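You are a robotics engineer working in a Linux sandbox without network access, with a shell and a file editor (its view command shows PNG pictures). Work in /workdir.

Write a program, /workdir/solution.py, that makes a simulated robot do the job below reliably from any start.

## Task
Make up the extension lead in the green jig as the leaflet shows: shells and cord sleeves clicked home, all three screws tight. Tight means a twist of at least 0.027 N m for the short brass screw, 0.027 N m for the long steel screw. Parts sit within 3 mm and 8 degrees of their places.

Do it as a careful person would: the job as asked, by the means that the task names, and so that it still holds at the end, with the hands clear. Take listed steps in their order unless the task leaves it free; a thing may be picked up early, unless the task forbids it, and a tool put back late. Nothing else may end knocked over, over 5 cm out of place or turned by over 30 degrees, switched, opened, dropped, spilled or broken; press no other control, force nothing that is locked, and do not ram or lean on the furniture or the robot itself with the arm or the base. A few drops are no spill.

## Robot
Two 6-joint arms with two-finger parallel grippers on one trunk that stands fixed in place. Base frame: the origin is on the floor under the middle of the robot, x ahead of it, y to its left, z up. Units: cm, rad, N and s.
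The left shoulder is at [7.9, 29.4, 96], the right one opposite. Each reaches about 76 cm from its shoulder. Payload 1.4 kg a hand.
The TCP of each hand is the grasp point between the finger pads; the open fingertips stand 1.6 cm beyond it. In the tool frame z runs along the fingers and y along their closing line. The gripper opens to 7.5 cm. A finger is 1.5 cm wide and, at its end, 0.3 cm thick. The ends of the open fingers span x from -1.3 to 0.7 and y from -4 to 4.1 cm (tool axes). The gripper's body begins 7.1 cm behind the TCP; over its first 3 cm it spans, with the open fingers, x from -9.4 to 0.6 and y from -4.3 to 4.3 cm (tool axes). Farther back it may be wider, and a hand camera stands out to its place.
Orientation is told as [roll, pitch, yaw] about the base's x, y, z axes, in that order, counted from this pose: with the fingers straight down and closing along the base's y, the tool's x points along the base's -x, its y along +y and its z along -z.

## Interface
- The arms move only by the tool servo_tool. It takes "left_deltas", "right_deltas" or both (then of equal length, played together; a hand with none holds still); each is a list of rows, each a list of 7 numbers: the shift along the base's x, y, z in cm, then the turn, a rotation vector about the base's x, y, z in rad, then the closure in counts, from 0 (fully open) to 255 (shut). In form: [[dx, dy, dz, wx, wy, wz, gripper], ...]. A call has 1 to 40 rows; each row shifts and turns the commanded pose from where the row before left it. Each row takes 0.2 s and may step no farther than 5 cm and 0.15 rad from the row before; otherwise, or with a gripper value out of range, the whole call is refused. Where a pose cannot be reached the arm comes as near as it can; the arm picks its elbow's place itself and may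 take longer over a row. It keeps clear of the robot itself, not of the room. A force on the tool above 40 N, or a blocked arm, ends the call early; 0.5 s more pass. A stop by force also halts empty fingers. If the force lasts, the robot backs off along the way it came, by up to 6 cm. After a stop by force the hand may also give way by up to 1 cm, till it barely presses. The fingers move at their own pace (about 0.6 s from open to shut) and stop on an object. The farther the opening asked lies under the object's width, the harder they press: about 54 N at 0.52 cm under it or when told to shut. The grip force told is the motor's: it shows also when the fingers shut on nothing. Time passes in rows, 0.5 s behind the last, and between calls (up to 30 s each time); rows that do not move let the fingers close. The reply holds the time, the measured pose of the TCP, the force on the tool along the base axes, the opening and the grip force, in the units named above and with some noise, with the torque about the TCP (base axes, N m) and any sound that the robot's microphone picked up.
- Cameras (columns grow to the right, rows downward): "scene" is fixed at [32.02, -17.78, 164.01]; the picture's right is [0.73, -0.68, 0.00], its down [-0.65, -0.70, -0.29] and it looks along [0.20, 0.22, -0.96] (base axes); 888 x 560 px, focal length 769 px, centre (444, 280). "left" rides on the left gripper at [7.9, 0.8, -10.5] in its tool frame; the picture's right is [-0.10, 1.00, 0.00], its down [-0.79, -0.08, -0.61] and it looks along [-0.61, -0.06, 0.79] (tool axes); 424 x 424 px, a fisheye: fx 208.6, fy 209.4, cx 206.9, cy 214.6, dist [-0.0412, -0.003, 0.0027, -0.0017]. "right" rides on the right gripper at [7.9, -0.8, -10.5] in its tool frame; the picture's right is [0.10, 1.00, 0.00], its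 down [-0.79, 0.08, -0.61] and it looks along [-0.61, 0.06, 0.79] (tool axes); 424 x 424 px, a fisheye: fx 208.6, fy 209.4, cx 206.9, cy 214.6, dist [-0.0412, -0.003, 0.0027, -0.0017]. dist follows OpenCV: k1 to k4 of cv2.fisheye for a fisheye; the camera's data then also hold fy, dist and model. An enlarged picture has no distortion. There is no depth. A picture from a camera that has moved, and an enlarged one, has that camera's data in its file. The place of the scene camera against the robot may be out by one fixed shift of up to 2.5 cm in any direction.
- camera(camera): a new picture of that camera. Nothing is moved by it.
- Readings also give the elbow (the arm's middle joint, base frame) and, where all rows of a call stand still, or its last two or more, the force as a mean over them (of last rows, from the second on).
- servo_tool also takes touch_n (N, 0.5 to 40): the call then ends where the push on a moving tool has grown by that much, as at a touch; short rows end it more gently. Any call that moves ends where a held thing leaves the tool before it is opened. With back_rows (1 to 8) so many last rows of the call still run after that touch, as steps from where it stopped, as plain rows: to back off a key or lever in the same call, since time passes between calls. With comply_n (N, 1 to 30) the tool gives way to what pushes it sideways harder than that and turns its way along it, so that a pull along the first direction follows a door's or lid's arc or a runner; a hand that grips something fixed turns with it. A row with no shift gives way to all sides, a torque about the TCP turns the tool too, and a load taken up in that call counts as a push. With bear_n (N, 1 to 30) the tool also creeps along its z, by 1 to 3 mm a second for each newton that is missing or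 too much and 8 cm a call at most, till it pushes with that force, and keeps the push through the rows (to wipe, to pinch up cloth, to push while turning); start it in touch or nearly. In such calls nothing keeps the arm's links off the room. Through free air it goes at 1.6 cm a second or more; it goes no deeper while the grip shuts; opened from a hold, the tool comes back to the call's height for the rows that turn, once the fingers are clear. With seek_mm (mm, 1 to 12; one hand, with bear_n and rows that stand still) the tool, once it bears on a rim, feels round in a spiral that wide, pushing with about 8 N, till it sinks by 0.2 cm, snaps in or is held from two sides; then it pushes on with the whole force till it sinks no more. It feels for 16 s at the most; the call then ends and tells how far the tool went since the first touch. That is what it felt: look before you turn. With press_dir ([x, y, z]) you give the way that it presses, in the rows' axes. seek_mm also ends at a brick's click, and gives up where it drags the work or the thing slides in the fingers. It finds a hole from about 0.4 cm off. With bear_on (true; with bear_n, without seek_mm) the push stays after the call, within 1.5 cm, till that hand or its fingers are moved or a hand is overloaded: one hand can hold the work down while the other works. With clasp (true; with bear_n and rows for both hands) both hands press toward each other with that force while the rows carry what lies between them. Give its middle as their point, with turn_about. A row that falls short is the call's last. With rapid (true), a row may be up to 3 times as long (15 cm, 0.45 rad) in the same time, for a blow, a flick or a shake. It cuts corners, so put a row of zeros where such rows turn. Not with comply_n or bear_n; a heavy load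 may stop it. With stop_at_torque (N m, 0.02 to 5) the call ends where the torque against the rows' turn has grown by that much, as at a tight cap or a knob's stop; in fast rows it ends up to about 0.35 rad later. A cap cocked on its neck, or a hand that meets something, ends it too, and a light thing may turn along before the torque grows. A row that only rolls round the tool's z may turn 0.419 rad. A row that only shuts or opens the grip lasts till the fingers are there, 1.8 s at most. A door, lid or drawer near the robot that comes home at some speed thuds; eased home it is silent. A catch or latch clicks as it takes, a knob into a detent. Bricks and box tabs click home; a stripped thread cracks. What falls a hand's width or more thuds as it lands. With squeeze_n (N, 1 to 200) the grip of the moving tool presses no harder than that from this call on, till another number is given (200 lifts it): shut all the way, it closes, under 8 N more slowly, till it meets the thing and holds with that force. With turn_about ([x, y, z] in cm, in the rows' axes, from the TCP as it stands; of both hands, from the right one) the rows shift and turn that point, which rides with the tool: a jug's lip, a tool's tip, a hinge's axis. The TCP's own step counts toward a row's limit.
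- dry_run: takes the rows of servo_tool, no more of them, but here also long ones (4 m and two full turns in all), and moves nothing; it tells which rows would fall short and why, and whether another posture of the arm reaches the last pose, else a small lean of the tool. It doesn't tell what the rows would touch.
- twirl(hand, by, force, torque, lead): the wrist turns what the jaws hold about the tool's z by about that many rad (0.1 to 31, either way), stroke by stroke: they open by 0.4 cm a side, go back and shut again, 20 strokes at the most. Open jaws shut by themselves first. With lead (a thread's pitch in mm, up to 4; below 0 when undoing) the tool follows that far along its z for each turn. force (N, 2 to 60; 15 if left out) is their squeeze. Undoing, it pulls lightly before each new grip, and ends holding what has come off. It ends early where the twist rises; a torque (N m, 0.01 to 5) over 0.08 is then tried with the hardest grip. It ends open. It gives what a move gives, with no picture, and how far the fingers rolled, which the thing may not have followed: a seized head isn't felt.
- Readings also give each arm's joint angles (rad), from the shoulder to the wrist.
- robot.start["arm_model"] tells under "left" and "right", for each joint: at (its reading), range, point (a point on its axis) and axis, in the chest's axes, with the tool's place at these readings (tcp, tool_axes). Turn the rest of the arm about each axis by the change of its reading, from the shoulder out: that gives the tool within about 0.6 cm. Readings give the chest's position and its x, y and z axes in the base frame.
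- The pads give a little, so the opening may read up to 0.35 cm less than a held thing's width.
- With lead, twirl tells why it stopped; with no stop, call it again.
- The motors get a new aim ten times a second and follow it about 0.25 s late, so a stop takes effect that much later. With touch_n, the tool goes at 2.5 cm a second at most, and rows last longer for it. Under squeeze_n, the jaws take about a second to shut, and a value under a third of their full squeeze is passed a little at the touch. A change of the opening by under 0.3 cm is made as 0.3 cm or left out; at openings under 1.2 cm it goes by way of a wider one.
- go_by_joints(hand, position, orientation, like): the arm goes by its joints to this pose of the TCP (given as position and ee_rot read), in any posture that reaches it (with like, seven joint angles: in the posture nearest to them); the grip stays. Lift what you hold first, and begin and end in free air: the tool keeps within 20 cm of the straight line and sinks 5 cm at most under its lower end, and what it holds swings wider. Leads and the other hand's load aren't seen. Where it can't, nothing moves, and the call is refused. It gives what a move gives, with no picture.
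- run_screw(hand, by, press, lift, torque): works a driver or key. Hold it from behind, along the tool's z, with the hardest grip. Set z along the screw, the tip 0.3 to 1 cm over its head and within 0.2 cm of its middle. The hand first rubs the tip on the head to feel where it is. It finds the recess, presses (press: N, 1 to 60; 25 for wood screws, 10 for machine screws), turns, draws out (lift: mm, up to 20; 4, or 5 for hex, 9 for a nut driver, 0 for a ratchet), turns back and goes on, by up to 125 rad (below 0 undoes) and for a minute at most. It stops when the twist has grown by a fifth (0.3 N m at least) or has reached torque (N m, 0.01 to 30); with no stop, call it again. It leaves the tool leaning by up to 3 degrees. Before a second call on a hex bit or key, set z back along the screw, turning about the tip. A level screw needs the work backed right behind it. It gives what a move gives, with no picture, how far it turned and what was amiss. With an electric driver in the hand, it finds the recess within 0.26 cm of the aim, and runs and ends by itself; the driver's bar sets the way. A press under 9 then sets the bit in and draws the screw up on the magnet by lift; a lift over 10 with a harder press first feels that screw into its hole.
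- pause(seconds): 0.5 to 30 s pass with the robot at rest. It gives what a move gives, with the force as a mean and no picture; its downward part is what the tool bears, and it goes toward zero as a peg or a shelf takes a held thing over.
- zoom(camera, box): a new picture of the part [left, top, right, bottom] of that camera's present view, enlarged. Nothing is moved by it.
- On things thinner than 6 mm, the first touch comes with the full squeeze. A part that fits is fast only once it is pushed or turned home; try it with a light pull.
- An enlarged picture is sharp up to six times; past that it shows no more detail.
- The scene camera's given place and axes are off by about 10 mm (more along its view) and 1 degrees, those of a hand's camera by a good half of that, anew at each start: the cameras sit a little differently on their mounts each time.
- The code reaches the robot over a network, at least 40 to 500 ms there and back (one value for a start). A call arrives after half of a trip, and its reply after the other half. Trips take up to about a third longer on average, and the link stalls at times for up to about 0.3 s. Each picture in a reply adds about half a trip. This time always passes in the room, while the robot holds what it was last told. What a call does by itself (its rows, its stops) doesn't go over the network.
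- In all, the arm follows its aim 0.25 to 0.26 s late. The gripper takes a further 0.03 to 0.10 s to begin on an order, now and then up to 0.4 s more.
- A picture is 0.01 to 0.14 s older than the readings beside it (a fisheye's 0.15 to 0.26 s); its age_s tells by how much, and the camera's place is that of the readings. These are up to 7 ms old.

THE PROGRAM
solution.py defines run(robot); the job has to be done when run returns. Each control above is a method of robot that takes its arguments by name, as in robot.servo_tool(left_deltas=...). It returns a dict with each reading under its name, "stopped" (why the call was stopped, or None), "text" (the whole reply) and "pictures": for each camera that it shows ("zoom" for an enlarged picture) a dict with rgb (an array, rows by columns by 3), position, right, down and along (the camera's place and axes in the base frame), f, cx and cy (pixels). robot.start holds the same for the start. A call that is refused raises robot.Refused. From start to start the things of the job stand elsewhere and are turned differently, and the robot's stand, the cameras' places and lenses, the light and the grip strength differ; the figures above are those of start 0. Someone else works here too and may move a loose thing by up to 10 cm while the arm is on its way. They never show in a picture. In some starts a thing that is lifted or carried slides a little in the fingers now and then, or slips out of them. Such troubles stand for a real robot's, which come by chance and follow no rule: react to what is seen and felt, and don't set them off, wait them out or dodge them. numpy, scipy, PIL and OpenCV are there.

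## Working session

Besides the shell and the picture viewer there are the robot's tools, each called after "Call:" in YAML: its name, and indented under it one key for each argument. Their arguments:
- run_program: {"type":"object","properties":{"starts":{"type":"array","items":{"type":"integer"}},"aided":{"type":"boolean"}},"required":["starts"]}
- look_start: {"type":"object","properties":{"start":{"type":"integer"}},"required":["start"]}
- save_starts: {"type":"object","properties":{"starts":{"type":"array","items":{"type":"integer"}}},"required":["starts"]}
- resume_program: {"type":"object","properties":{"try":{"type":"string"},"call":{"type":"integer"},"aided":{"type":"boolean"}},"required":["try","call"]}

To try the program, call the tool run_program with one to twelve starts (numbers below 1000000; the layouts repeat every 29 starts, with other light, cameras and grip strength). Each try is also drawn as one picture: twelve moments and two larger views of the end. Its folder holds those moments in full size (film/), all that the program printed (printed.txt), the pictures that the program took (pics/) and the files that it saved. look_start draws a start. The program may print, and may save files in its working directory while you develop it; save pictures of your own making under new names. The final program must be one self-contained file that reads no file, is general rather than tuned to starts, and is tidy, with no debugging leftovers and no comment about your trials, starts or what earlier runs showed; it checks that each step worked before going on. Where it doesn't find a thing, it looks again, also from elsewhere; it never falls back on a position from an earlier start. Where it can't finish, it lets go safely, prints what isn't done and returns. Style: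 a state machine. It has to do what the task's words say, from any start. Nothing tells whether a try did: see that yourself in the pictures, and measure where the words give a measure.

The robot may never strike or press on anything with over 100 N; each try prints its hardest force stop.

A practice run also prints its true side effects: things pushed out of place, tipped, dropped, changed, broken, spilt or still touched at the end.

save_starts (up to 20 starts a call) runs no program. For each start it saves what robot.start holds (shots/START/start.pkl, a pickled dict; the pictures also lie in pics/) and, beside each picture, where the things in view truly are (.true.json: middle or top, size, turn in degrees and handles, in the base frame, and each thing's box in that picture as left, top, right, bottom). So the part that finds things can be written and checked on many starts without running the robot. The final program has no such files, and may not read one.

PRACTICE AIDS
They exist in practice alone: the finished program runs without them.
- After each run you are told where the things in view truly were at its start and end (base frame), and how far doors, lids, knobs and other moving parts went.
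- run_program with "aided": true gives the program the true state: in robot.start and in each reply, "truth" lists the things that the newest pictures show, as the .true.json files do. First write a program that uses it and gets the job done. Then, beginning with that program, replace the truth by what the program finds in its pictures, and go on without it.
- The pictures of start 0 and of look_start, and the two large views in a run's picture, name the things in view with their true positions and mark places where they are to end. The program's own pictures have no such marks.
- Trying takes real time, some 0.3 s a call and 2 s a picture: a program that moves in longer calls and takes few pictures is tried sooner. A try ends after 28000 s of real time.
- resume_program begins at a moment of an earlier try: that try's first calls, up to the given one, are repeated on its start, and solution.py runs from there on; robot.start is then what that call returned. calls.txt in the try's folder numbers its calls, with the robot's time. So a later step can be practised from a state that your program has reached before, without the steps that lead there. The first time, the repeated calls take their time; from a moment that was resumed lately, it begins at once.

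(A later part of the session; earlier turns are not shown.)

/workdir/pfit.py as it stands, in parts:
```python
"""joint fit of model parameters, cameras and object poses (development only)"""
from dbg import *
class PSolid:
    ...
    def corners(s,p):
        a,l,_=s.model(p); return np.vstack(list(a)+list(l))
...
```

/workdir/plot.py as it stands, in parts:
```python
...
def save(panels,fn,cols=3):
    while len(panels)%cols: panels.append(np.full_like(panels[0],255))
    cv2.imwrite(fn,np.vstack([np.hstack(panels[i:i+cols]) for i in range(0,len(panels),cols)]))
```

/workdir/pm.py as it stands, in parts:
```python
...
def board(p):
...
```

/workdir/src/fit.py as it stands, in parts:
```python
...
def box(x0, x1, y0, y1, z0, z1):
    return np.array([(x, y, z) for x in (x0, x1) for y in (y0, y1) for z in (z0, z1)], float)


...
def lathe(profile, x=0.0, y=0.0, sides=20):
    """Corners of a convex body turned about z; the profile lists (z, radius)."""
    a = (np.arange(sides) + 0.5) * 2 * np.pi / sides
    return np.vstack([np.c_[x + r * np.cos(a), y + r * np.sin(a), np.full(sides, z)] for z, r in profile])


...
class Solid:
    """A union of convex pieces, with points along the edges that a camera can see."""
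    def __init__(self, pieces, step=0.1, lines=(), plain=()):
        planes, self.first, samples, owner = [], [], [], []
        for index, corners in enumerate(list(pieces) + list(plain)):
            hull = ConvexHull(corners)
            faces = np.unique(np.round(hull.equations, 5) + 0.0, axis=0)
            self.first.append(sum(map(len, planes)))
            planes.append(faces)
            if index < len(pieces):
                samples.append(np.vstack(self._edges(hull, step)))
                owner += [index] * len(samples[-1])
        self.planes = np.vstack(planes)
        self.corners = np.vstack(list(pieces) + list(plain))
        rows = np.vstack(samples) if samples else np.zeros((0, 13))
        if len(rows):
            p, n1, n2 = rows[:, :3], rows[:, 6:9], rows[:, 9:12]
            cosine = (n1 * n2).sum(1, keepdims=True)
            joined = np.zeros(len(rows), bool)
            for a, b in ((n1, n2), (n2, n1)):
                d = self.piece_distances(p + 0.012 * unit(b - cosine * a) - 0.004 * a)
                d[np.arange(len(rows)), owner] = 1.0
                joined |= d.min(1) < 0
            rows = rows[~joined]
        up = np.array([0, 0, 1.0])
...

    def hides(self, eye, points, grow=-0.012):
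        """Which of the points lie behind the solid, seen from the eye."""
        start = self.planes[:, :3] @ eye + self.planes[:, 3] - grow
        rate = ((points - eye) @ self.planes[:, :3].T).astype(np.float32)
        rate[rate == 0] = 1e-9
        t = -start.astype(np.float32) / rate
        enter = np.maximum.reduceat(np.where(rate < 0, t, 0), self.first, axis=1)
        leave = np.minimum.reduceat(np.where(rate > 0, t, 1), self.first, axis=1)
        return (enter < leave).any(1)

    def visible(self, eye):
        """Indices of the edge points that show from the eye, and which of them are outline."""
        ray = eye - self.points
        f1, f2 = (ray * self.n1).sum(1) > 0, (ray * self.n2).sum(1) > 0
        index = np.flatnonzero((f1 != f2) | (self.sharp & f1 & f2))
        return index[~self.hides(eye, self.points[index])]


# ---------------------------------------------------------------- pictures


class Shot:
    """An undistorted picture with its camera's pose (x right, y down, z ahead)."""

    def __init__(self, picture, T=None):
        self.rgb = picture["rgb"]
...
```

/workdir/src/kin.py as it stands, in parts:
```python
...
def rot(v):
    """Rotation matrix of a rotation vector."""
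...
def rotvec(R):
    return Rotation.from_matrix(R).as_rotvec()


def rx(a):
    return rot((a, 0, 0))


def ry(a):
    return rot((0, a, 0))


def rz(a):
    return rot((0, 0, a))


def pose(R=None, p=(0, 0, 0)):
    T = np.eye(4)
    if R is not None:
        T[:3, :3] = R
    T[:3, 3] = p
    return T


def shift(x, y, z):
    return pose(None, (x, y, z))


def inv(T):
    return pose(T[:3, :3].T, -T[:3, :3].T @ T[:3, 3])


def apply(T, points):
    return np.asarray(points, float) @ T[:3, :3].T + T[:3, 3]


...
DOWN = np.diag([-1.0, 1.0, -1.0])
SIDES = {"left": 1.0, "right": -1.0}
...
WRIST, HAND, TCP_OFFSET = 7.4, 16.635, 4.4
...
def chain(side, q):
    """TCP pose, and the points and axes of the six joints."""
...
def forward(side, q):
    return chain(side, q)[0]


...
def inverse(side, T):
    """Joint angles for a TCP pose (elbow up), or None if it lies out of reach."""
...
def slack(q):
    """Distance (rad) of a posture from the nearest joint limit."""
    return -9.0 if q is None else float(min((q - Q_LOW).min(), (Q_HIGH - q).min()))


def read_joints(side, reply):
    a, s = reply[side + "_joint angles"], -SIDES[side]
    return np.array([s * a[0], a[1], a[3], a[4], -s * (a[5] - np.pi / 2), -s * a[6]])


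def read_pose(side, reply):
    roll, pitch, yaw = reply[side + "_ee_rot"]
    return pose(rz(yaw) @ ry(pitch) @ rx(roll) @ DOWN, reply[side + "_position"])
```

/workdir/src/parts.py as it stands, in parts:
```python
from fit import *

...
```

```bash
cd /workdir; cp src/fit.py oldfit.py; sed -i 's/^from fit import \*/from oldfit import */' dbg.py; cp dbg.py olddbg.py; sed -i 's/from dbg import/from olddbg import/' pfit.py; python3 - <<'E'
s=open('src/fit.py').read()
head=s[:s.index("# ---------------------------------------------------------------- pictures")]
head=head.replace("        self.corners = np.vstack(list(pieces) + list(plain))\n","""        self.corners = np.vstack(list(pieces) + list(plain))
        self.low, self.high = self.corners.min(0), self.corners.max(0)
        self.middle, self.radius = (self.low + self.high) / 2, np.linalg.norm(self.high - self.low) / 2
""")
head=head[:head.index("    def hides(self")]+'''    def hides(self, eye, points, grow=-0.012):
        """Which of the points lie behind the solid, seen from the eye."""
        hidden = np.zeros(len(points), bool)
        ray = points - eye
        with np.errstate(divide="ignore", invalid="ignore"):
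            t0, t1 = (self.low - 2 * abs(grow) - eye) / ray, (self.high + 2 * abs(grow) - eye) / ray
        near = np.flatnonzero(np.maximum(np.fmin(t0, t1).max(1), 0) < np.minimum(np.fmax(t0, t1).min(1), 1))
        if len(near):
            start = (self.planes[:, :3] @ eye + self.planes[:, 3] - grow).astype(np.float32)
            rate = (ray[near] @ self.planes[:, :3].T).astype(np.float32)
            rate[rate == 0] = 1e-9
            t = -start / rate
            enter = np.maximum.reduceat(np.where(rate < 0, t, 0), self.first, axis=1)
            leave = np.minimum.reduceat(np.where(rate > 0, t, 1), self.first, axis=1)
            hidden[near] = (enter < leave).any(1)
        return hidden

    def facing(self, eye):
        """Indices of the edge points that would show from the eye if nothing stood before them."""
        ray = eye - self.points
        f1, f2 = (ray * self.n1).sum(1) > 0, (ray * self.n2).sum(1) > 0
        return np.flatnonzero((f1 != f2) | (self.sharp & f1 & f2))


'''
new='''# ---------------------------------------------------------------- bodies and pictures


def motion(u):
    return pose(rot(u[3:]), u[:3])


def twist(T):
    return np.r_[T[:3, 3], rotvec(T[:3, :3])]


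def adjoint(T):
    """Takes a small motion told in the frame T to the same motion told in T's parent."""
    R, (x, y, z) = T[:3, :3], T[:3, 3]
    return np.block([[R, np.array([[0, -z, y], [z, 0, -x], [-y, x, 0]]) @ R], [np.zeros((3, 3)), R]])


class Body:
    """A rigid thing: its pose on a parent (or the board), and the doubt about it in its own axes."""

    def __init__(self, T, solid=None, parent=None):
        self.T, self.solid, self.parent = T, solid, parent
        self.cov = np.zeros((6, 6))

    @property
    def world(self):
        return self.T if self.parent is None else self.parent.world @ self.T

    def line(self):
        return [self] + ([] if self.parent is None else self.parent.line())

    def doubt(self, spread, frame=None, anew=False):
        """Widen the doubt by these spreads (cm, rad) along the axes of a frame on the board."""
        A = np.diag(spread) if frame is None else adjoint(inv(self.world) @ frame) * spread
        self.cov = A @ A.T + (0 if anew else self.cov)
        return self

    def attach(self, parent):
        self.T = self.world if parent is None else inv(parent.world) @ self.world
        self.parent = parent


class Shot:
    """An undistorted picture, taken by a camera body (x right, y down, z ahead)."""

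    def __init__(self, picture, camera):
        self.rgb, self.camera = picture["rgb"], camera
        self.f, self.c = picture["f"], np.array([picture["cx"], picture["cy"]]) - 0.5
        self.size = np.array(self.rgb.shape[1::-1])
        self.image = cv2.GaussianBlur(self.rgb.astype(np.float32), (0, 0), 0.7)

    def project(self, points):
        p = apply(inv(self.camera.world), points)
        return self.f * p[..., :2] / np.maximum(p[..., 2:], 1e-3) + self.c

    def rays(self, pixels):
        d = (np.asarray(pixels, float) - self.c) / self.f
        return np.concatenate([d, np.ones(d.shape[:-1] + (1,))], -1) @ self.camera.world[:3, :3].T

    def on_level(self, pixels, z):
        d, eye = self.rays(pixels), self.camera.world[:3, 3]
        return eye + d * (z - eye[2]) / d[..., 2:]

    def inside(self, pixels, margin=0):
        return ((pixels >= margin) & (pixels <= self.size - 1 - margin)).all(-1)

    def sample(self, pixels, image=None):
        m = np.asarray(pixels, np.float32)
        image = self.image if image is None else image
        return cv2.remap(image, m[..., 0], m[..., 1], cv2.INTER_LINEAR, borderMode=cv2.BORDER_REPLICATE)

    def shows(self, points, screens, grow=-0.012):
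        """Which of the points lie in the picture with none of the screens before them."""
        index = np.flatnonzero(self.inside(self.project(points), 3))
        for screen in screens:
            if len(index):
                back = inv(screen.world)
                index = index[~screen.solid.hides(apply(back, self.camera.world[:3, 3]), apply(back, points[index]), grow)]
        return np.isin(np.arange(len(points)), index)


def camera_pose(picture):
    u, _, v = np.linalg.svd(np.array([picture[k] for k in ("right", "down", "along")], float).T)
    return pose(u @ v, picture["position"])


# ---------------------------------------------------------------- fitting bodies to pictures

EDGE_CONTRAST = 5.0


class Edges:
    """The edge points of a body that should show in a picture."""

    def __init__(self, shot, body, screens, limit=600):
        self.shot, self.body = shot, body
        solid, T = body.solid, body.world
        index = solid.facing(apply(inv(T), shot.camera.world[:3, 3]))
        index = index[shot.inside(shot.project(apply(T, solid.points[index])), 3)]
        if len(index) > 2 * limit:
            index = index[np.linspace(0, len(index) - 1, 2 * limit).astype(int)]
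        others = [s for s in screens if s is not body and s.solid is not None]
        index = index[shot.shows(apply(T, solid.points[index]), [body] + others)]
        self.points = solid.points[index]
        world = apply(T, self.points)
        self.pixels = shot.project(world)
        t = shot.project(world + 0.01 * solid.tangents[index] @ T[:3, :3].T) - self.pixels
        length = np.linalg.norm(t, axis=1) + 1e-12
        self.normals = np.c_[-t[:, 1], t[:, 0]] / length[:, None]
        self.weights = solid.weights[index] * solid.step * length / 0.01

    def probe(self, reach):
        """Along each normal: the offsets of the picture's edges that cross it, and their strength."""
        s = np.arange(-reach - 2, reach + 3, dtype=float)
        line = self.pixels[:, None] + s[None, :, None] * self.normals[:, None]
        side = np.c_[self.normals[:, 1], -self.normals[:, 0]][:, None]
        a, b, c = (self.shot.sample(line + k * side) for k in (-1.5, 0, 1.5))
        mean = (a + b + c) / 3
        g = np.linalg.norm(mean[:, 2:] - mean[:, :-2], axis=2) / 2
        along = np.linalg.norm(c - a, axis=2)[:, 2:-2] / 3
        left, mid, right = g[:, :-2], g[:, 1:-1], g[:, 2:]
        peak = (mid > left) & (mid >= right) & self.shot.inside(line[:, 2:-2], 1)
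        self.offsets = s[2:-2] + np.where(peak, 0.5 * (left - right) / np.minimum(left - 2 * mid + right, -1e-6), 0)
        self.strength = peak * mid ** 2 / (mid ** 2 + EDGE_CONTRAST ** 2 + 4 * along ** 2)

    def misses(self, width):
        """How far each point lies from those edges now, and how hard each of them pulls."""
        moved = self.shot.project(apply(self.body.world, self.points)) - self.pixels
        miss = self.offsets - (moved * self.normals).sum(1)[:, None]
        return miss, self.strength * np.exp(-0.5 * (miss / width) ** 2)

    def rates(self, frame):
        """Pixels that each point moves along its normal for a small motion of it with the frame."""
        camera, world = self.shot.camera.world, apply(self.body.world, self.points)
        p, n = apply(inv(camera), world), self.normals
        g = np.c_[n, -(n * p[:, :2]).sum(1) / p[:, 2]] * (self.shot.f / p[:, 2:]) @ camera[:3, :3].T
        return np.c_[g @ frame[:3, :3], np.cross(world - frame[:3, 3], g) @ frame[:3, :3]]


class Fit:
    """Moves the free bodies, each within its doubt, till the seen bodies' edges lie on the pictures'."""

    def __init__(self, shots, seen, free, screens=()):
        self.shots, self.seen, self.free, self.screens = shots, seen, free, list(screens)
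        self.start = [b.T for b in free]
        self.roots = []
        for body in free:
            values, vectors = np.linalg.eigh(body.cov)
            self.roots.append(vectors * np.sqrt(np.maximum(values, 0)))
        self.u = np.zeros(6 * len(free))
        self.found, self.length = {}, {}

    def set(self, u):
        self.u = u
        for k, body in enumerate(self.free):
            body.T = self.start[k] @ motion(self.roots[k] @ u[6 * k:6 * k + 6])

    def edges(self, limit=600):
        every = (Edges(shot, body, self.screens, limit) for shot in self.shots for body in self.seen)
        return [e for e in every if e.weights.sum() > 12]

    def jacobian(self, e):
        J = np.zeros((len(e.points), len(self.u)))
        for k, body in enumerate(self.free):
            sign = (body in e.body.line()) - (body in e.shot.camera.line())
            if sign:
                J[:, 6 * k:6 * k + 6] = sign * e.rates(body.world) @ self.roots[k]
        return J

    def solve(self, widths=(5, 3, 1.8, 1.0), limit=600):
        self.H = np.eye(len(self.u))
        for width in widths:
            edges = self.edges(limit)
            for e in edges:
                e.probe(int(2.5 * width + 2))
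            rates = [self.jacobian(e) for e in edges]
            for _ in range(5):
                self.H, b = np.eye(len(self.u)), -self.u
                for e, J in zip(edges, rates):
                    miss, pull = e.misses(width)
                    w = e.weights / (pull.sum(1) + 0.25) / (8 + e.weights.sum() / 80) / max(0.5 * width, 0.6) ** 2
                    self.H += J.T @ (J * (w * pull.sum(1))[:, None])
                    b = b + J.T @ (w * (pull * miss).sum(1))
                self.set(self.u + 1.3 * np.linalg.solve(self.H, b))
        self.found, self.length = dict.fromkeys(self.seen, 0.0), dict.fromkeys(self.seen, 1e-9)
        for e in edges:
            self.found[e.body] += e.weights @ e.misses(widths[-1])[1].max(1)
            self.length[e.body] += e.weights.sum()
        return self

    def share(self, body=None):
        """The share of a body's (or of all) edges that the pictures show where they should be."""
        bodies = self.seen if body is None else [body]
        return sum(self.found[b] for b in bodies) / sum(self.length[b] for b in bodies)

    def keep(self):
        """Narrow the doubts by what the pictures told."""
        C = np.linalg.inv(self.H)
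        for k, body in enumerate(self.free):
            body.cov = self.roots[k] @ C[6 * k:6 * k + 6, 6 * k:6 * k + 6] @ self.roots[k].T
        return self

    def undo(self):
        self.set(np.zeros(len(self.u)))

    def slides(self, count):
        """Starts for the fit that slide the edges over the first picture onto like edges."""
        edges = [e for e in self.edges(250) if e.shot is self.shots[0]]
        if not edges:
            return [self.u]
        J = np.vstack([self.jacobian(e) for e in edges])
        pixels, normals, weights = (np.concatenate([getattr(e, k) for e in edges]) for k in ("pixels", "normals", "weights"))
        weights = weights / weights.sum()
        spread = np.sqrt(np.linalg.eigvalsh(J.T @ (J * weights[:, None]))[-1] * 2)
        cell = max(1.5, spread / 8)
        steps = np.arange(-24, 25) * cell
        offsets = np.stack(np.meshgrid(steps, steps), -1)
        maps = oriented_edges(self.shots[0], cell)
        score = np.zeros(offsets.shape[:2], np.float32)
        bins = np.round(np.arctan2(normals[:, 1], normals[:, 0]) / np.pi * len(maps)).astype(int) % len(maps)
        for k, plane in enumerate(maps):
            if (bins == k).any():
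                where = (pixels[bins == k][:, None] + offsets.reshape(1, -1, 2)).astype(np.float32)
                values = cv2.remap(plane, where[..., 0], where[..., 1], cv2.INTER_LINEAR, borderValue=float(plane.mean()))
                score += (weights[bins == k] @ values).reshape(score.shape)
        peaks = np.argwhere(score >= cv2.dilate(score, np.ones((5, 5), np.uint8)))
        peaks = sorted(map(tuple, peaks), key=lambda p: -score[p])[:count]
        H = np.eye(len(self.u)) + J.T @ (J * weights[:, None]) * 20 / cell ** 2
        self.cell = cell
        return [self.u + np.linalg.solve(H, J.T @ (weights * (normals @ offsets[p])) * 20 / cell ** 2) for p in peaks]

    def search(self, count=4):
        """Fit from the likeliest starts, and go on from the best of them."""
        self.cell = 1.5
        starts, tried = [self.u] + self.slides(count), []
        widths = [w for w in (12, 8, 5) if w < 2.5 * self.cell] + [3, 2]
        for u in starts:
            self.set(u)
            self.solve(widths, 200)
            tried.append((self.share() - 0.002 * self.u @ self.u, self.u))
        self.set(max(tried, key=lambda t: t[0])[1])
        return self.solve((2.5, 1.6, 1.0))


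def oriented_edges(shot, blur, count=8):
    """For each of some directions: how much edge with that normal lies near each pixel."""
    gx, gy = (cv2.Sobel(shot.image, cv2.CV_32F, *d, ksize=3) / 8 for d in ((1, 0), (0, 1)))
    xx, xy, yy = (cv2.GaussianBlur((a * b).sum(2), (0, 0), 1.0) for a, b in ((gx, gx), (gx, gy), (gy, gy)))
    total = xx + yy + EDGE_CONTRAST ** 2
    maps = []
    for angle in np.arange(count) * 2 * np.pi / count:
        match = np.maximum((xx - yy) * np.cos(angle) + 2 * xy * np.sin(angle), 0) / total
        plane = cv2.GaussianBlur((match ** 2).astype(np.float32), (0, 0), blur)
        maps.append(np.sqrt(plane))
    return maps
'''
head=head.replace("        planes, self.first, samples, owner = [], [], [], []\n","        planes, self.first, samples, owner = [], [], [], []\n        self.step = step\n")
open('src/fit.py','w').write(head+new)
E
cat > src/hand.py <<'E'
from parts import *

# ---------------------------------------------------------------- the hand, in tool axes

TIP_Z, EDGE_X, OPEN = 1.6, 0.7, 7.5


def finger_pieces():
    """The finger on the +y side, with the inner face of its tip at y = 0."""
    def section(z, back, outer):
        inner = 0.046 * (TIP_Z - z)
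        return [(EDGE_X, inner + 0.05, z), (EDGE_X - 0.05, inner, z), (EDGE_X, outer - 0.05, z), (EDGE_X - 0.05, outer, z),
                (back, inner, z), (back, outer * (1 if z > 0 else 0.85), z)]
    end = [(x, y, TIP_Z) for x in (0.54, -0.45) for y in (0.025, 0.277)]
    levels = [section(*s) for s in ((1.46, -0.6, 0.327), (-1.16, -3.05, 0.79), (-3.1, -4.68, 1.6), (-4.6, -6.85, 2.23), (-5.9, -9.6, 2.4))]
    return [np.array(end + levels[0] + levels[1])] + [np.array(a + b) for a, b in zip(levels[1:-1], levels[2:])]


def finger(sign):
    pieces = [p * (1, sign, 1) for p in finger_pieces()]
    solid = Solid(pieces[:2], 0.12, plain=pieces[2:] + [box(-9.6, 0.8, 0, sign * 2.4, -7.1, -5.3)])
    solid.sharp[:] = False
    return solid


def palm(side):
    y = 0.8 * SIDES[side]
    return Solid([], plain=[box(-9.6, 0.8, -4.3, 4.3, -9.0, -6.2), lathe([(-26, 3.0), (-9, 3.0)], -TCP_OFFSET, 0, 8),
                            box(-9.4, -7, -1.5, 1.5, -11, -9), box(-2, 8.5, y - 0.5, y + 0.5, -12.7, -11.7)])


def camera_mount(side):
    s = SIDES[side]
    return camera_pose(dict(position=(7.9, 0.8 * s, -10.5), right=(-0.1 * s, 1, 0), down=(-0.79, -0.08 * s, -0.61),
                            along=(-0.61, -0.06 * s, 0.79)))


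FINGERS = {sign: finger(sign) for sign in (1, -1)}
E
cat > dbg.py <<'E'
import sys; sys.path.insert(0,'/workdir/src')
from hand import *
import pickle,json,glob,time
from PIL import Image
np.set_printoptions(precision=3,suppress=True,linewidth=170)
COL=[(255,0,0),(0,60,255),(0,255,0),(255,0,255),(0,255,255),(255,255,0)]
def overlay(shot,bodies,screens=None,scale=1,gamma=.8,label=None):
    im=cv2.resize(np.ascontiguousarray(shot.rgb),None,fx=scale,fy=scale,interpolation=cv2.INTER_CUBIC); im=(255*(im/255.)**gamma).astype(np.uint8)
    for k,b in enumerate(bodies):
        if b.solid is None or not len(b.solid.points): continue
        for p in (Edges(shot,b,bodies if screens is None else screens,1500).pixels+.5)*scale-.5:
            x,y=int(round(p[0])),int(round(p[1]))
            if 0<=x<im.shape[1] and 0<=y<im.shape[0]: im[y,x]=COL[k%6]
    if label: cv2.putText(im,label,(3,14),0,.45,(0,0,0),3,cv2.LINE_AA); cv2.putText(im,label,(3,14),0,.45,(255,255,255),1,cv2.LINE_AA)
    return im
def grid(ims,cols,fn):
    h=max(i.shape[0] for i in ims); w=max(i.shape[1] for i in ims)
    W=np.zeros((h*((len(ims)+cols-1)//cols),w*cols,3),np.uint8)
    for k,i in enumerate(ims): W[k//cols*h:k//cols*h+i.shape[0],k%cols*w:k%cols*w+i.shape[1]]=i
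    Image.fromarray(W).save(fn)
def load_pic(fn):
    d=json.load(open(fn[:-4]+'.json')); d['rgb']=np.array(Image.open(fn).convert('RGB'))
    return d
def tw(T): t=twist(T); return np.r_[t[:3],np.degrees(t[3:])].round(2)
E
cat > solution.py <<'E'
import sys; sys.path.insert(0,'/workdir/src')
from kin import *
import pickle
def run(robot):
    cmd={s:read_pose(s,robot.start) for s in SIDES}; out=[]
    def go(T,g):
        rows={}; Q={s:(inverse(s,cmd[s]),inverse(s,T[s])) for s in T}
        n=min(38,int(max(abs(a-b).sum() for a,b in Q.values())/.1)+3)
        for s,(q0,q1) in Q.items():
            rr=[]
            for i in range(n+2):
                X=forward(s,q0+(q1-q0)*min(1,(i+1)/n))
                rr.append(list(X[:3,3]-cmd[s][:3,3])+list(rotvec(X[:3,:3]@cmd[s][:3,:3].T))+[g]); cmd[s]=X
            rows[s+'_deltas']=rr
        return robot.servo_tool(**rows)
    park={s:pose(DOWN,(22,30*SIDES[s],98)) for s in SIDES}
    go(park,0)
    r=robot.camera(camera='scene')
    w=[t for t in r['truth'] if t['name']=='white lower shell'][0]['centre']; J=np.array([w[0]-7,w[1]-11.5,73.])
    rng=np.random.default_rng(int(J[1]+50))
    for s in SIDES:
        k=0
        while k<22:
            P=J+(rng.uniform(-8,6),rng.uniform(-12,17),rng.uniform(7,12))
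            R=rz(rng.uniform(-2,2))@ry(rng.uniform(-.5,.5))@rx(rng.uniform(-.2,.2))@DOWN; T=pose(R,P); q=inverse(s,T)
            if slack(q)<.08: continue
            q0=inverse(s,cmd[s]); 
            if abs(q-q0).sum()>3.4: continue
            ok=True
            for t in np.linspace(0,1,12):
                X=forward(s,q0+(q-q0)*t); pts=apply(X,[(0,0,1.6),(-9.6,0,-5),(9,0,-11),(-4,0,-8),(4,0,-12)])
                if (pts[:,2]<78).any() or ((np.hypot(pts[:,0]-J[0]-6.3,pts[:,1]-J[1]-28.8)<7)&(pts[:,2]<90)).any() or (pts[:,0]>J[0]+12).any(): ok=False
            if not ok: continue
            g=[0,100,200][k%3]; r=go({s:T},g); k+=1
            p=robot.zoom(camera=s,box=[87,60,327,300])['pictures']['zoom']
            out.append((s,{a:b for a,b in r.items() if a!='pictures'},p,T))
        go({s:park[s]},0)
    pickle.dump((J,out),open('data.pkl','wb'))
E
python3 -c "from dbg import *"
```

```text
(no output)
```

Call:
run_program:
  starts: [3,15]
  aided: true

```text
start 3: the program ran to its end; ended at 294 s after 92 calls; force stops 0; side effects: none; picture: runs/013_start3/film.png
truly, at the start (base frame, cm): brass prong middle [37.3, -1.7, 73.3], turned 66.0 degrees; brass contact rail middle [34.1, 21.4, 72.5], turned 55.0 degrees; brass prong middle [32.1, 1.3, 72.2], turned 105.0 degrees; brass contact rail middle [45.5, 12.0, 73.5], turned -78.0 degrees; white lower shell middle [50.8, -5.5, 74.0], turned -90.0 degrees; cream lower shell middle [51.0, 3.5, 74.0], turned -90.0 degrees; white upper shell middle [44.6, -5.5, 74.0], turned -90.0 degrees; cream upper shell middle [44.3, 3.5, 73.6], turned -90.0 degrees; white cord sleeve middle [47.0, -31.1, 74.0], turned -90.0 degrees; black cord sleeve middle [41.2, -31.6, 74.0], turned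 -90.0 degrees; long steel screw middle [40.4, 1.7, 73.2], turned -164.0 degrees; green jig middle [43.8, -17.0, 74.4], turned -90.0 degrees; lead work board middle [43.8, -20.0, 74.6], turned -90.0 degrees; yellow flat screwdriver middle [50.1, 11.8, 79.7], turned -90.0 degrees; short grey cord middle [43.8, -44.6, 73.3]; extension lead leaflet middle [67.5, -20.8, 84.4], turned -90.0 degrees
truly, at the end (base frame, cm): brass prong middle [37.3, -1.7, 73.3], turned 66.0 degrees; brass contact rail middle [34.1, 21.4, 72.5], turned 55.0 degrees; brass prong middle [32.1, 1.3, 72.2], turned 105.0 degrees; brass contact rail middle [45.5, 12.0, 73.5], turned -78.0 degrees; white lower shell middle [50.8, -5.5, 74.0], turned -90.0 degrees; cream lower shell middle [51.0, 3.5, 74.0], turned -90.0 degrees; white upper shell middle [44.6, -5.5, 74.0], turned -90.0 degrees; cream upper shell middle [44.3, 3.5, 73.6], turned -90.0 degrees; white cord sleeve middle [47.0, -31.1, 74.0], turned -90.0 degrees; black cord sleeve middle [41.2, -31.6, 74.0], turned -90.0 degrees; long steel screw middle [40.4, 1.7, 73.2], turned -164.0 degrees; green jig middle [43.8, -17.0, 74.4], turned -90.0 degrees; lead work board middle [43.8, -20.0, 74.6], turned -90.0 degrees; short grey cord middle [43.8, -44.6, 73.3]; yellow flat screwdriver middle [50.1, 11.8, 79.7], turned -90.0 degrees; extension cord middle [38.2, 43.2, 67.3]

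start 15: the program ran to its end; ended at 282 s after 92 calls; force stops 0; side effects: none; picture: runs/013_start15/film.png
truly, at the start (base frame, cm): brass prong middle [31.5, -16.1, 72.3], turned -69.0 degrees; brass contact rail middle [36.2, 6.1, 73.5], turned 89.0 degrees; brass prong middle [31.9, 2.7, 72.3], turned 150.0 degrees; brass contact rail middle [36.8, 19.9, 72.5], turned 164.0 degrees; white lower shell middle [50.8, -5.5, 74.0], turned -90.0 degrees; cream lower shell middle [51.0, 3.5, 74.0], turned -90.0 degrees; white upper shell middle [44.6, -5.5, 74.0], turned -90.0 degrees; cream upper shell middle [44.2, 21.0, 72.6], turned -43.0 degrees; white cord sleeve middle [47.0, -31.1, 74.0], turned -90.0 degrees; black cord sleeve middle [41.2, -31.6, 74.0], turned -90.0 degrees; long steel screw middle [45.0, 2.6, 73.2], turned -145.0 degrees; long steel screw middle [44.0, 6.2, 73.2], turned -162.0 degrees; pliers handle middle [49.7, 54.4, 81.0], turned to 0.0 degrees (shut 0.0, open 36.0); steel pliers middle [50.2, 53.2, 80.9], turned -90.0 degrees; insulating tape roll middle [56.4, 57.1, 81.4], turned -70.0 degrees; black screwdriver middle [51.6, 62.0, 81.4], turned 95.0 degrees
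truly, at the end (base frame, cm): brass prong middle [31.5, -16.1, 72.3], turned -69.0 degrees; brass contact rail middle [36.2, 6.1, 73.5], turned 89.0 degrees; brass prong middle [31.9, 2.7, 72.3], turned 150.0 degrees; brass contact rail middle [36.8, 19.9, 72.5], turned 164.0 degrees; white lower shell middle [50.8, -5.5, 74.0], turned -90.0 degrees; cream lower shell middle [51.0, 3.5, 74.0], turned -90.0 degrees; white upper shell middle [44.6, -5.5, 74.0], turned -90.0 degrees; cream upper shell middle [44.2, 21.0, 72.6], turned -43.0 degrees; white cord sleeve middle [47.0, -31.1, 74.0], turned -90.0 degrees; black cord sleeve middle [41.2, -31.6, 74.0], turned -90.0 degrees; short brass screw middle [45.9, 10.1, 73.2], turned -119.0 degrees; long steel screw middle [45.0, 2.6, 73.2], turned -145.0 degrees; long steel screw middle [44.0, 6.2, 73.2], turned -162.0 degrees; green jig middle [43.8, -17.0, 74.4], turned -90.0 degrees; lead work board middle [43.8, -20.0, 74.6], turned -90.0 degrees; short grey cord middle [43.8, -44.6, 73.3]
truly, parts that move: pliers handle turns from 0 (shut) to 36 (open) degrees: 0 at the start, 0 to 0 on the way, 0 at the end
```

```bash
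cd /workdir; cat > cal1.py <<'E'
from dbg import *
import os
def statics():
    return [Body(np.eye(4),SOLIDS['board']),Body(np.eye(4),SOLIDS['jig']),Body(shift(-20.5,7.2,.6),SOLIDS['cream lower shell']),Body(shift(-11.5,7,.6),SOLIDS['white lower shell']),Body(shift(-11.5,.8,.6),SOLIDS['white upper shell']),
      Body(shift(14.8,3.2,1.05),SOLIDS['white sleeve']),Body(shift(14.8,-2.6,1.05),SOLIDS['black sleeve'])]
if __name__=='__main__':
  run=sys.argv[1]
  J,out=pickle.load(open(run+'/data.pkl','rb')); B=pose(rz(-np.pi/2),J); S=statics(); res=[]; ims=[]
  for s,r,p,cmd in out:
    t=time.time()
    Tr=read_pose(s,r); hand=Body(inv(B)@Tr,palm(s)); w=r[s+'_grip_width']
    F=[Body(shift(0,k*w/2,0),FINGERS[k],hand) for k in(1,-1)]
    M=inv(Tr)@camera_pose(p); cam=Body(M,None,hand); sh=Shot(p,cam)
    hand.doubt([.5,.5,.5,.04,.04,.04],hand.world@shift(-2,0,-12))
    f=Fit([sh],S,[hand],S+F+[hand]).search(5); f.keep()
    print(s,w,'%.2f'%f.share(),int(sum(f.length.values())),tw(inv(Tr)@B@hand.world),np.sqrt(np.diag(hand.cov))[:3],'%.1fs'%(time.time()-t),tw(inv(camera_mount(s))@M) if len(res)%22==0 else '')
    res.append((s,r,cam.world,f.share(),M,cmd)); ims.append(overlay(sh,S,S+F+[hand],label='%d %.2f'%(len(ims),f.share())))
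  pickle.dump((J,res),open(run+'/res.pkl','wb')); o=np.argsort([x[3] for x in res]); grid([ims[i] for i in list(o[:6])+list(o[20:22])],4,run+'/worst.png')
E
export OMP_NUM_THREADS=1 OPENBLAS_NUM_THREADS=1; (python3 cal1.py runs/013_start15 > /tmp/l15 &  python3 cal1.py runs/013_start3; wait)
```

```text
left 7.5 0.58 2981 [-0.54 -0.49 -0.46  1.44 -2.32  3.34] [0.034 0.019 0.036] 2.1s [-0.05 -0.04 -0.06 -0.07  0.01 -0.17]
left 4.6 0.67 3706 [-1.29 -0.   -0.19 -1.84 -1.76  2.77] [0.021 0.025 0.022] 1.9s 
left 1.61 0.61 3903 [-0.3  -0.56 -0.58  2.17 -1.4   2.31] [0.023 0.017 0.017] 2.3s 
left 7.5 0.62 4080 [-0.62 -0.65 -0.58  1.02 -2.36  3.29] [0.016 0.016 0.014] 1.8s 
left 4.6 0.64 3910 [-1.18  0.27 -0.18 -2.42 -1.15  3.4 ] [0.011 0.017 0.015] 2.3s 
left 1.61 0.65 3241 [-0.96 -0.34 -0.3  -0.42 -2.37  3.08] [0.014 0.019 0.019] 2.5s 
left 7.5 0.65 3933 [-0.92 -0.5  -0.3  -0.25 -2.51  3.18] [0.019 0.024 0.016] 1.8s 
left 4.6 0.55 3152 [ 0.34 -0.46 -0.52  2.57  0.52  1.56] [0.012 0.02  0.021] 1.4s 
left 1.61 0.36 2892 [ 0.49 -0.17  1.03  5.69 -0.87  2.09] [0.017 0.017 0.024] 1.3s 
left 7.5 0.64 3318 [ 0.45  0.07 -0.63  3.26  1.01  2.72] [0.023 0.022 0.013] 2.1s 
left 4.6 0.61 3821 [-0.19 -0.44 -0.47  2.4  -1.41  2.18] [0.011 0.012 0.012] 2.1s 
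left 1.61 0.43 4187 [-0.66 -0.49 -0.51 -0.87 -3.98  2.68] [0.02  0.026 0.018] 1.7s 
left 7.5 0.61 3265 [ 0.42 -0.04 -0.53  2.77  1.39  2.42] [0.023 0.024 0.022] 1.6s 
left 4.6 0.62 2578 [ 0.06  0.03 -0.03  2.87 -0.67  4.67] [0.025 0.027 0.027] 1.8s 
left 1.61 0.66 2968 [-0.08 -0.   -0.15  3.03 -1.16  3.62] [0.021 0.019 0.017] 1.4s 
left 7.5 0.52 2767 [-0.24 -0.5  -0.13  2.39 -1.4   2.87] [0.031 0.028 0.038] 2.5s 
left 4.6 0.61 3248 [ 0.41  0.21 -0.56  2.47  1.78  1.56] [0.011 0.012 0.012] 1.2s 
left 1.61 0.64 4510 [-0.58 -0.68 -0.6   1.15 -2.28  3.04] [0.018 0.018 0.015] 2.0s 
left 7.45 0.37 1853 [ 0.73  0.16  0.65  3.57 -2.92  2.48] [0.03  0.029 0.036] 1.1s 
left 4.55 0.62 3573 [ 0.32  0.34 -0.47  2.85  1.28  4.15] [0.024 0.023 0.013] 1.8s 
left 1.66 0.61 3900 [-0.26 -0.52 -0.42  2.27 -1.51  2.15] [0.014 0.012 0.014] 2.0s 
left 7.5 0.60 2787 [-0.69 -0.45 -0.26  0.64 -2.39  3.36] [0.019 0.013 0.03 ] 1.6s 
right 7.5 0.63 2793 [ 0.48  0.08 -1.16  1.67  0.6  -0.67] [0.018 0.03  0.021] 2.1s [ 0.06  0.    0.01 -0.08  0.02  0.05]
right 4.6 0.66 2130 [ 0.41 -0.   -1.06  1.21  1.36 -1.11] [0.015 0.023 0.019] 2.3s 
right 1.61 0.66 3080 [ 0.4   0.   -1.24  1.49  0.79 -0.31] [0.018 0.021 0.016] 2.0s 
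right 7.5 0.67 3665 [ 0.39 -0.04 -0.99  1.32  1.08 -0.76] [0.013 0.018 0.016] 1.8s 
right 4.6 0.46 3125 [ 0.26 -0.01 -1.14 -1.3  -0.1  -0.27] [0.019 0.019 0.017] 1.1s 
right 1.61 0.73 2455 [ 0.75  0.14 -0.88 -1.19 -2.16 -0.75] [0.032 0.032 0.033] 1.4s 
right 7.47 0.55 2222 [-0.01  0.45  0.65 -4.02 -0.22 -0.71] [0.027 0.03  0.029] 1.1s 
right 4.58 0.70 3750 [ 0.52  0.05 -0.78 -1.35 -1.73 -0.77] [0.025 0.028 0.017] 1.6s 
right 1.56 0.70 3625 [ 0.53  0.12 -0.86  0.45 -1.99 -0.52] [0.023 0.017 0.017] 1.7s 
right 7.5 0.68 3473 [ 0.55  0.25 -1.08  0.36 -1.92 -0.18] [0.021 0.015 0.012] 1.4s 
right 4.6 0.69 4549 [ 0.76  0.18 -0.91 -0.64 -1.88 -0.76] [0.018 0.02  0.013] 2.8s 
right 1.61 0.64 2924 [ 0.4   0.1  -1.03  1.56  0.1  -0.64] [0.018 0.021 0.016] 1.2s 
right 7.47 0.61 2895 [ 0.37  0.23 -1.18  1.42 -0.43 -0.85] [0.011 0.011 0.011] 1.4s 
right 4.58 0.68 2040 [ 0.44  0.05 -1.17  1.43  0.9  -0.8 ] [0.013 0.024 0.015] 0.8s 
right 1.56 0.68 1384 [ 0.36  0.04 -1.18  0.94  1.14 -0.88] [0.028 0.033 0.026] 1.0s 
right 7.5 0.64 2558 [ 0.46  0.04 -1.06  1.76  0.31 -0.82] [0.023 0.032 0.028] 1.0s 
right 4.6 0.68 2137 [ 0.44  0.07 -0.87  0.09 -1.94 -1.  ] [0.033 0.027 0.037] 0.7s 
right 1.61 0.70 4005 [ 0.63  0.24 -1.   -1.19 -1.49 -0.3 ] [0.019 0.025 0.014] 1.7s 
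right 7.5 0.70 2950 [ 0.27 -0.04 -1.09  1.23  0.64 -0.38] [0.023 0.034 0.018] 1.2s 
right 4.6 0.64 2948 [ 0.32  0.28 -1.    1.57 -0.39 -0.92] [0.02  0.019 0.018] 0.9s 
right 1.61 0.72 2889 [ 0.66  0.11 -0.83 -0.47 -2.04 -1.01] [0.027 0.024 0.03 ] 0.9s 
right 7.5 0.62 3036 [ 0.48  0.19 -0.7  -0.42 -2.22 -0.81] [0.026 0.027 0.024] 1.0s 
```

```bash
cd /workdir; cat > cal2.py <<'E'
from dbg import *
from scipy.optimize import least_squares
def gravity(side,q):
    T,pts,ax=chain(side,q); R=T[:3,:3]
    coms=[(1,(pts[1]+pts[2])/2,.7),(2,(pts[2]+pts[3])/2,.9),(3,(pts[3]+pts[4])/2,.45),(4,pts[4]+R[:,2]*2,.35),(5,apply(T,(-4.4,0,-8)),.65)]
    return np.array([sum(np.cross(c-pts[j],(0,0,-9.81*m))@ax[j] for k,c,m in coms if k>=j) for j in range(6)])/100
for run in sys.argv[1:]:
  J,res=pickle.load(open(run+'/res.pkl','rb')); B=pose(rz(-np.pi/2),J)
  for s in SIDES:
    D=[(inverse(s,read_pose(s,r)),B@C,M,read_joints(s,r),inverse(s,cmd)) for a,r,C,sc,M,cmd in res if a==s and sc>.565]
    G=np.array([gravity(s,d[0]) for d in D]); M0=np.mean([twist(inv(camera_mount(s))@d[2]) for d in D],0); M0=camera_mount(s)@motion(M0)
    for name in ('offs','offs+sag','offs+sag+sign','offs+sag+sign+base'):
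        def dq(x,i):
            q=D[i][0]; d=x[:6].copy()
            if 'sag' in name: d+=x[12:18]*G[i]
            if 'sign' in name: d+=x[18:24]*np.tanh(G[i]/.02)
            return d
        def r(x,full=False):
            o=[]
            for i,(q,C,M,_,_) in enumerate(D):
                T=motion(x[24:30]*('base' in name))@forward(s,q+dq(x,i)); Cp=T@M0@motion(x[6:12]); E=inv(T)@C@inv(Cp)@T; o.append(twist(E@shift(0,0,1.6))-(0,0,1.6,0,0,0))
            o=np.array(o)
            return o if full else np.r_[(o/[.05,.05,.05,.003,.003,.003]).ravel(),x[:6]/.04,x[6:9]/.5,x[9:12]/.01,x[12:18]/.02,x[18:24]/.02,x[24:27]/.3,x[27:]/.005]
        x=least_squares(r,np.zeros(30),loss='soft_l1',f_scale=2).x; o=r(x,True)
        print(run[-3:],s,len(D),name,'rms',o[:,:3].std(0),np.degrees(o[:,3:].std(0)).round(2),'max',abs(o[:,:3]).max().round(2))
    print('  off',np.degrees(x[:6]).round(2),'sag deg/Nm',np.degrees(x[12:18]).round(2),'sign',np.degrees(x[18:24]).round(2),'mount',x[6:9],np.degrees(x[9:12]).round(2),'base',x[24:27],np.degrees(x[27:]).round(2))
print(G.min(0),G.max(0))
E
python3 cal2.py runs/013_start3 runs/013_start15
```

```text
rt3 left 17 offs rms [0.175 0.185 0.071] [0.32 0.21 0.19] max 0.53
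rt3 left 17 offs+sag rms [0.126 0.152 0.098] [0.39 0.18 0.19] max 0.43
rt3 left 17 offs+sag+sign rms [0.126 0.149 0.097] [0.39 0.18 0.19] max 0.43
rt3 left 17 offs+sag+sign+base rms [0.053 0.074 0.027] [0.13 0.1  0.13] max 0.18
  off [ 0.27 -0.66  0.67 -2.83 -1.14 -3.03] sag deg/Nm [-0.    0.09 -0.13  0.61 -0.29 -0.  ] sign [-0.   -0.16  0.17  0.01  0.26  0.  ] mount [0.159 0.435 0.2  ] [ 0.37 -0.24 -0.06] base [ 0.079  0.118 -0.19 ] [ 0.01 -0.78 -0.02]
rt3 right 20 offs rms [0.077 0.055 0.057] [0.23 0.17 0.15] max 0.16
rt3 right 20 offs+sag rms [0.068 0.054 0.036] [0.16 0.14 0.15] max 0.17
rt3 right 20 offs+sag+sign rms [0.064 0.056 0.037] [0.15 0.14 0.15] max 0.17
rt3 right 20 offs+sag+sign+base rms [0.054 0.045 0.024] [0.09 0.12 0.15] max 0.11
  off [ 0.27 -0.97  0.59 -1.29 -1.33  0.19] sag deg/Nm [0.   0.08 0.03 0.33 1.34 0.  ] sign [ 0.   -0.24  0.15  0.07 -0.05  0.  ] mount [ 0.11   0.134 -1.052] [-0.22  0.09  0.02] base [ 0.152  0.069 -0.119] [-0.12 -0.23  0.08]
t15 left 15 offs rms [0.088 0.107 0.045] [0.11 0.2  0.16] max 0.18
t15 left 15 offs+sag rms [0.095 0.098 0.037] [0.1  0.1  0.16] max 0.17
t15 left 15 offs+sag+sign rms [0.093 0.089 0.038] [0.13 0.1  0.15] max 0.2
t15 left 15 offs+sag+sign+base rms [0.064 0.074 0.029] [0.08 0.1  0.14] max 0.17
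  off [ 0.24 -0.4  -0.38  0.88 -0.36  0.32] sag deg/Nm [0.   0.05 0.12 0.35 0.31 0.  ] sign [-0.   -0.1  -0.09  0.1   0.14 -0.  ] mount [ 0.012 -0.369  1.356] [-0.22 -0.22 -0.2 ] base [ 0.796  0.296 -0.242] [ 0.08 -0.28 -0.21]
t15 right 21 offs rms [0.134 0.083 0.058] [0.16 0.18 0.16] max 0.33
t15 right 21 offs+sag rms [0.132 0.071 0.054] [0.12 0.15 0.16] max 0.35
t15 right 21 offs+sag+sign rms [0.125 0.068 0.055] [0.13 0.13 0.16] max 0.35
t15 right 21 offs+sag+sign+base rms [0.099 0.062 0.043] [0.09 0.11 0.15] max 0.38
  off [-0.56 -0.78  0.07  0.7   0.87  0.51] sag deg/Nm [ 0.    0.07  0.08  0.26  1.06 -0.  ] sign [-0.   -0.19  0.02  0.1  -0.03 -0.  ] mount [0.132 0.158 0.575] [-0.14 -0.09 -0.16] base [ 0.644 -0.241 -0.401] [-0.18 -0.19  0.19]
[ 0.     4.631  3.812 -0.156 -0.213 -0.   ] [0.    9.846 4.846 0.645 0.153 0.   ]
```

```bash
cd /workdir; cat > cal3.py <<'E'
from dbg import *
src=open('cal2.py').read(); exec(src[:src.index('for run')])
for run in sys.argv[1:]:
  J,out=pickle.load(open(run+'/data.pkl','rb'))
  for s in SIDES:
    D=[(inverse(s,read_pose(s,r)),inverse(s,cmd),r[s+'_ft_force']) for a,r,p,cmd in out if a==s]
    Q=np.array([d[0] for d in D]); C=np.array([d[1] for d in D]); G=np.array([gravity(s,q) for q in Q])[1:]
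    dC=np.diff(C,axis=0); E=np.degrees(Q-C)[1:]; o=[]
    for j in range(6):
        m=abs(dC[:,j])>.04; A=np.c_[np.ones(m.sum()),-np.sign(dC[m,j]),G[m,j]-G[:,j].mean()]; x=np.linalg.lstsq(A,E[m,j],rcond=1e-6)[0]
        o.append('%5.2f %4.2f %5.2f (%.2f)'%(*x,(A@x-E[m,j]).std()))
    print(s[0],' | '.join(o))
print(np.c_[np.degrees(dC[:,1]),E[:,1],np.degrees(dC[:,2]),E[:,2],np.degrees(dC[:,3]),E[:,3]].round(2)[:12])
E
python3 cal3.py runs/013_start3 runs/013_start15
```

```text
l -0.07 0.14  0.00 (0.09) |  0.00 0.42 -0.00 (0.29) |  0.14 0.10 -0.35 (0.59) | -0.06 0.18  0.80 (0.31) |  0.03 0.27 -0.17 (0.19) |  0.01 0.26 -0.00 (0.16)
r -0.04 0.13  0.00 (0.09) |  0.15 0.40 -0.01 (0.15) |  0.21 0.23  0.07 (0.23) | -0.25 0.16  0.44 (0.23) |  0.11 0.31  0.36 (0.13) | -0.06 0.27 -0.00 (0.16)
l -0.05 0.16  0.00 (0.07) | -0.24 0.34 -0.41 (0.25) |  0.58 0.38 -0.98 (0.72) | -0.30 0.21  0.91 (0.37) | -0.00 0.28  0.16 (0.13) |  0.21 0.28 -0.00 (0.13)
r  0.01 0.14  0.00 (0.08) |  0.14 0.41 -0.03 (0.19) |  0.23 0.24  0.24 (0.22) | -0.20 0.43 -0.34 (0.18) |  0.02 0.27  0.35 (0.13) | -0.02 0.24  0.00 (0.16)
[[ 10.45  -0.38 -12.45   0.47  18.49  -0.54]
 [  0.77  -0.19   5.7    0.07 -13.62   0.45]
 [ 11.55  -0.73 -25.06   0.94  11.42  -0.69]
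 [-19.08   0.64  35.64  -0.22 -36.74   0.2 ]
 [  3.08  -0.24 -13.05   0.61  35.87  -0.81]
 [-21.13   0.39  34.86   0.03 -28.03   0.09]
 [ 32.18  -0.45 -42.35   0.6   23.09  -0.75]
 [ -3.5    0.44  -0.47   0.25   0.23  -0.11]
 [  1.97  -0.33  -7.7    0.54  -1.33  -0.27]
 [  7.23  -0.31  -9.8    0.35   4.41  -0.43]
 [ -2.82   0.6    2.58   0.18  -8.36   0.13]
 [-17.82   0.65  41.07  -0.1  -32.09   0.02]]
```

```bash
cd /workdir; cat > solution.py <<'E'
import sys; sys.path.insert(0,'/workdir/src')
from kin import *
import pickle
def run(robot):
    s='right'; cmd=read_pose(s,robot.start); log=[]
    def go(q1,n,hold=2):
        nonlocal cmd
        q0=inverse(s,cmd); rr=[]
        for i in range(n+hold):
            X=forward(s,q0+(q1-q0)*min(1,(i+1)/n))
            rr.append(list(X[:3,3]-cmd[:3,3])+list(rotvec(X[:3,:3]@cmd[:3,:3].T))+[128]); cmd=X
        r=robot.servo_tool(right_deltas=rr); return inverse(s,read_pose(s,r)),r
    T0=pose(rz(1.4)@DOWN,(48,-14,82)); q,r=go(inverse(s,T0),20)
    d=np.radians([.14,.4,.3,.35,.28,.27]); rng=np.random.default_rng(1)
    for k in range(24):
        T=shift(*rng.uniform(-.3,.3,3))@T0; qt=inverse(s,T)
        for it in range(3):
            e=qt-q; mv=abs(e)>np.radians([.02,.02,.03,.05,.07,.1])
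            qc=np.where(mv,qt+np.sign(e)*d,q); qb=q
            q,r=go(qc,(1,3,6)[k%3],3); log.append((k,it,qt,qb,qc,q,T,r['time_s']))
    pickle.dump(log,open('data.pkl','wb'))
E
```

```text
(no output)
```

Call:
run_program:
  starts: [15]
  aided: true

```text
start 15: the program ran to its end; ended at 138 s after 73 calls; force stops 0; side effects: none; picture: runs/014_start15/film.png
truly, at the start (base frame, cm): brass prong middle [31.5, -16.1, 72.3], turned -69.0 degrees; brass contact rail middle [36.2, 6.1, 73.5], turned 89.0 degrees; brass prong middle [31.9, 2.7, 72.3], turned 150.0 degrees; brass contact rail middle [36.8, 19.9, 72.5], turned 164.0 degrees; white lower shell middle [50.8, -5.5, 74.0], turned -90.0 degrees; cream lower shell middle [51.0, 3.5, 74.0], turned -90.0 degrees; white upper shell middle [44.6, -5.5, 74.0], turned -90.0 degrees; cream upper shell middle [44.2, 21.0, 72.6], turned -43.0 degrees; white cord sleeve middle [47.0, -31.1, 74.0], turned -90.0 degrees; black cord sleeve middle [41.2, -31.6, 74.0], turned -90.0 degrees; long steel screw middle [45.0, 2.6, 73.2], turned -145.0 degrees; long steel screw middle [44.0, 6.2, 73.2], turned -162.0 degrees; pliers handle middle [49.7, 54.4, 81.0], turned to 0.0 degrees (shut 0.0, open 36.0); steel pliers middle [50.2, 53.2, 80.9], turned -90.0 degrees; insulating tape roll middle [56.4, 57.1, 81.4], turned -70.0 degrees; black screwdriver middle [51.6, 62.0, 81.4], turned 95.0 degrees
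truly, at the end (base frame, cm): brass prong middle [31.5, -16.1, 72.3], turned -69.0 degrees; brass contact rail middle [36.2, 6.1, 73.5], turned 89.0 degrees; brass prong middle [31.9, 2.7, 72.3], turned 150.0 degrees; brass contact rail middle [36.8, 19.9, 72.5], turned 164.0 degrees; white lower shell middle [50.8, -5.5, 74.0], turned -90.0 degrees; cream lower shell middle [51.0, 3.5, 74.0], turned -90.0 degrees; white upper shell middle [44.6, -5.5, 74.0], turned -90.0 degrees; cream upper shell middle [44.2, 21.0, 72.6], turned -43.0 degrees; white cord sleeve middle [47.0, -31.1, 74.0], turned -90.0 degrees; black cord sleeve middle [41.2, -31.6, 74.0], turned -90.0 degrees; long steel screw middle [45.0, 2.6, 73.2], turned -145.0 degrees; long steel screw middle [44.0, 6.2, 73.2], turned -162.0 degrees; green jig middle [43.8, -17.0, 74.4], turned -90.0 degrees; lead work board middle [43.8, -20.0, 74.6], turned -90.0 degrees; extension lead leaflet middle [67.5, -20.8, 84.4], turned -90.0 degrees; pliers handle middle [49.7, 54.4, 81.0], turned to 0.0 degrees (shut 0.0, open 36.0)
truly, parts that move: pliers handle turns from 0 (shut) to 36 (open) degrees: 0 at the start, 0 to 0 on the way, 0 at the end
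```

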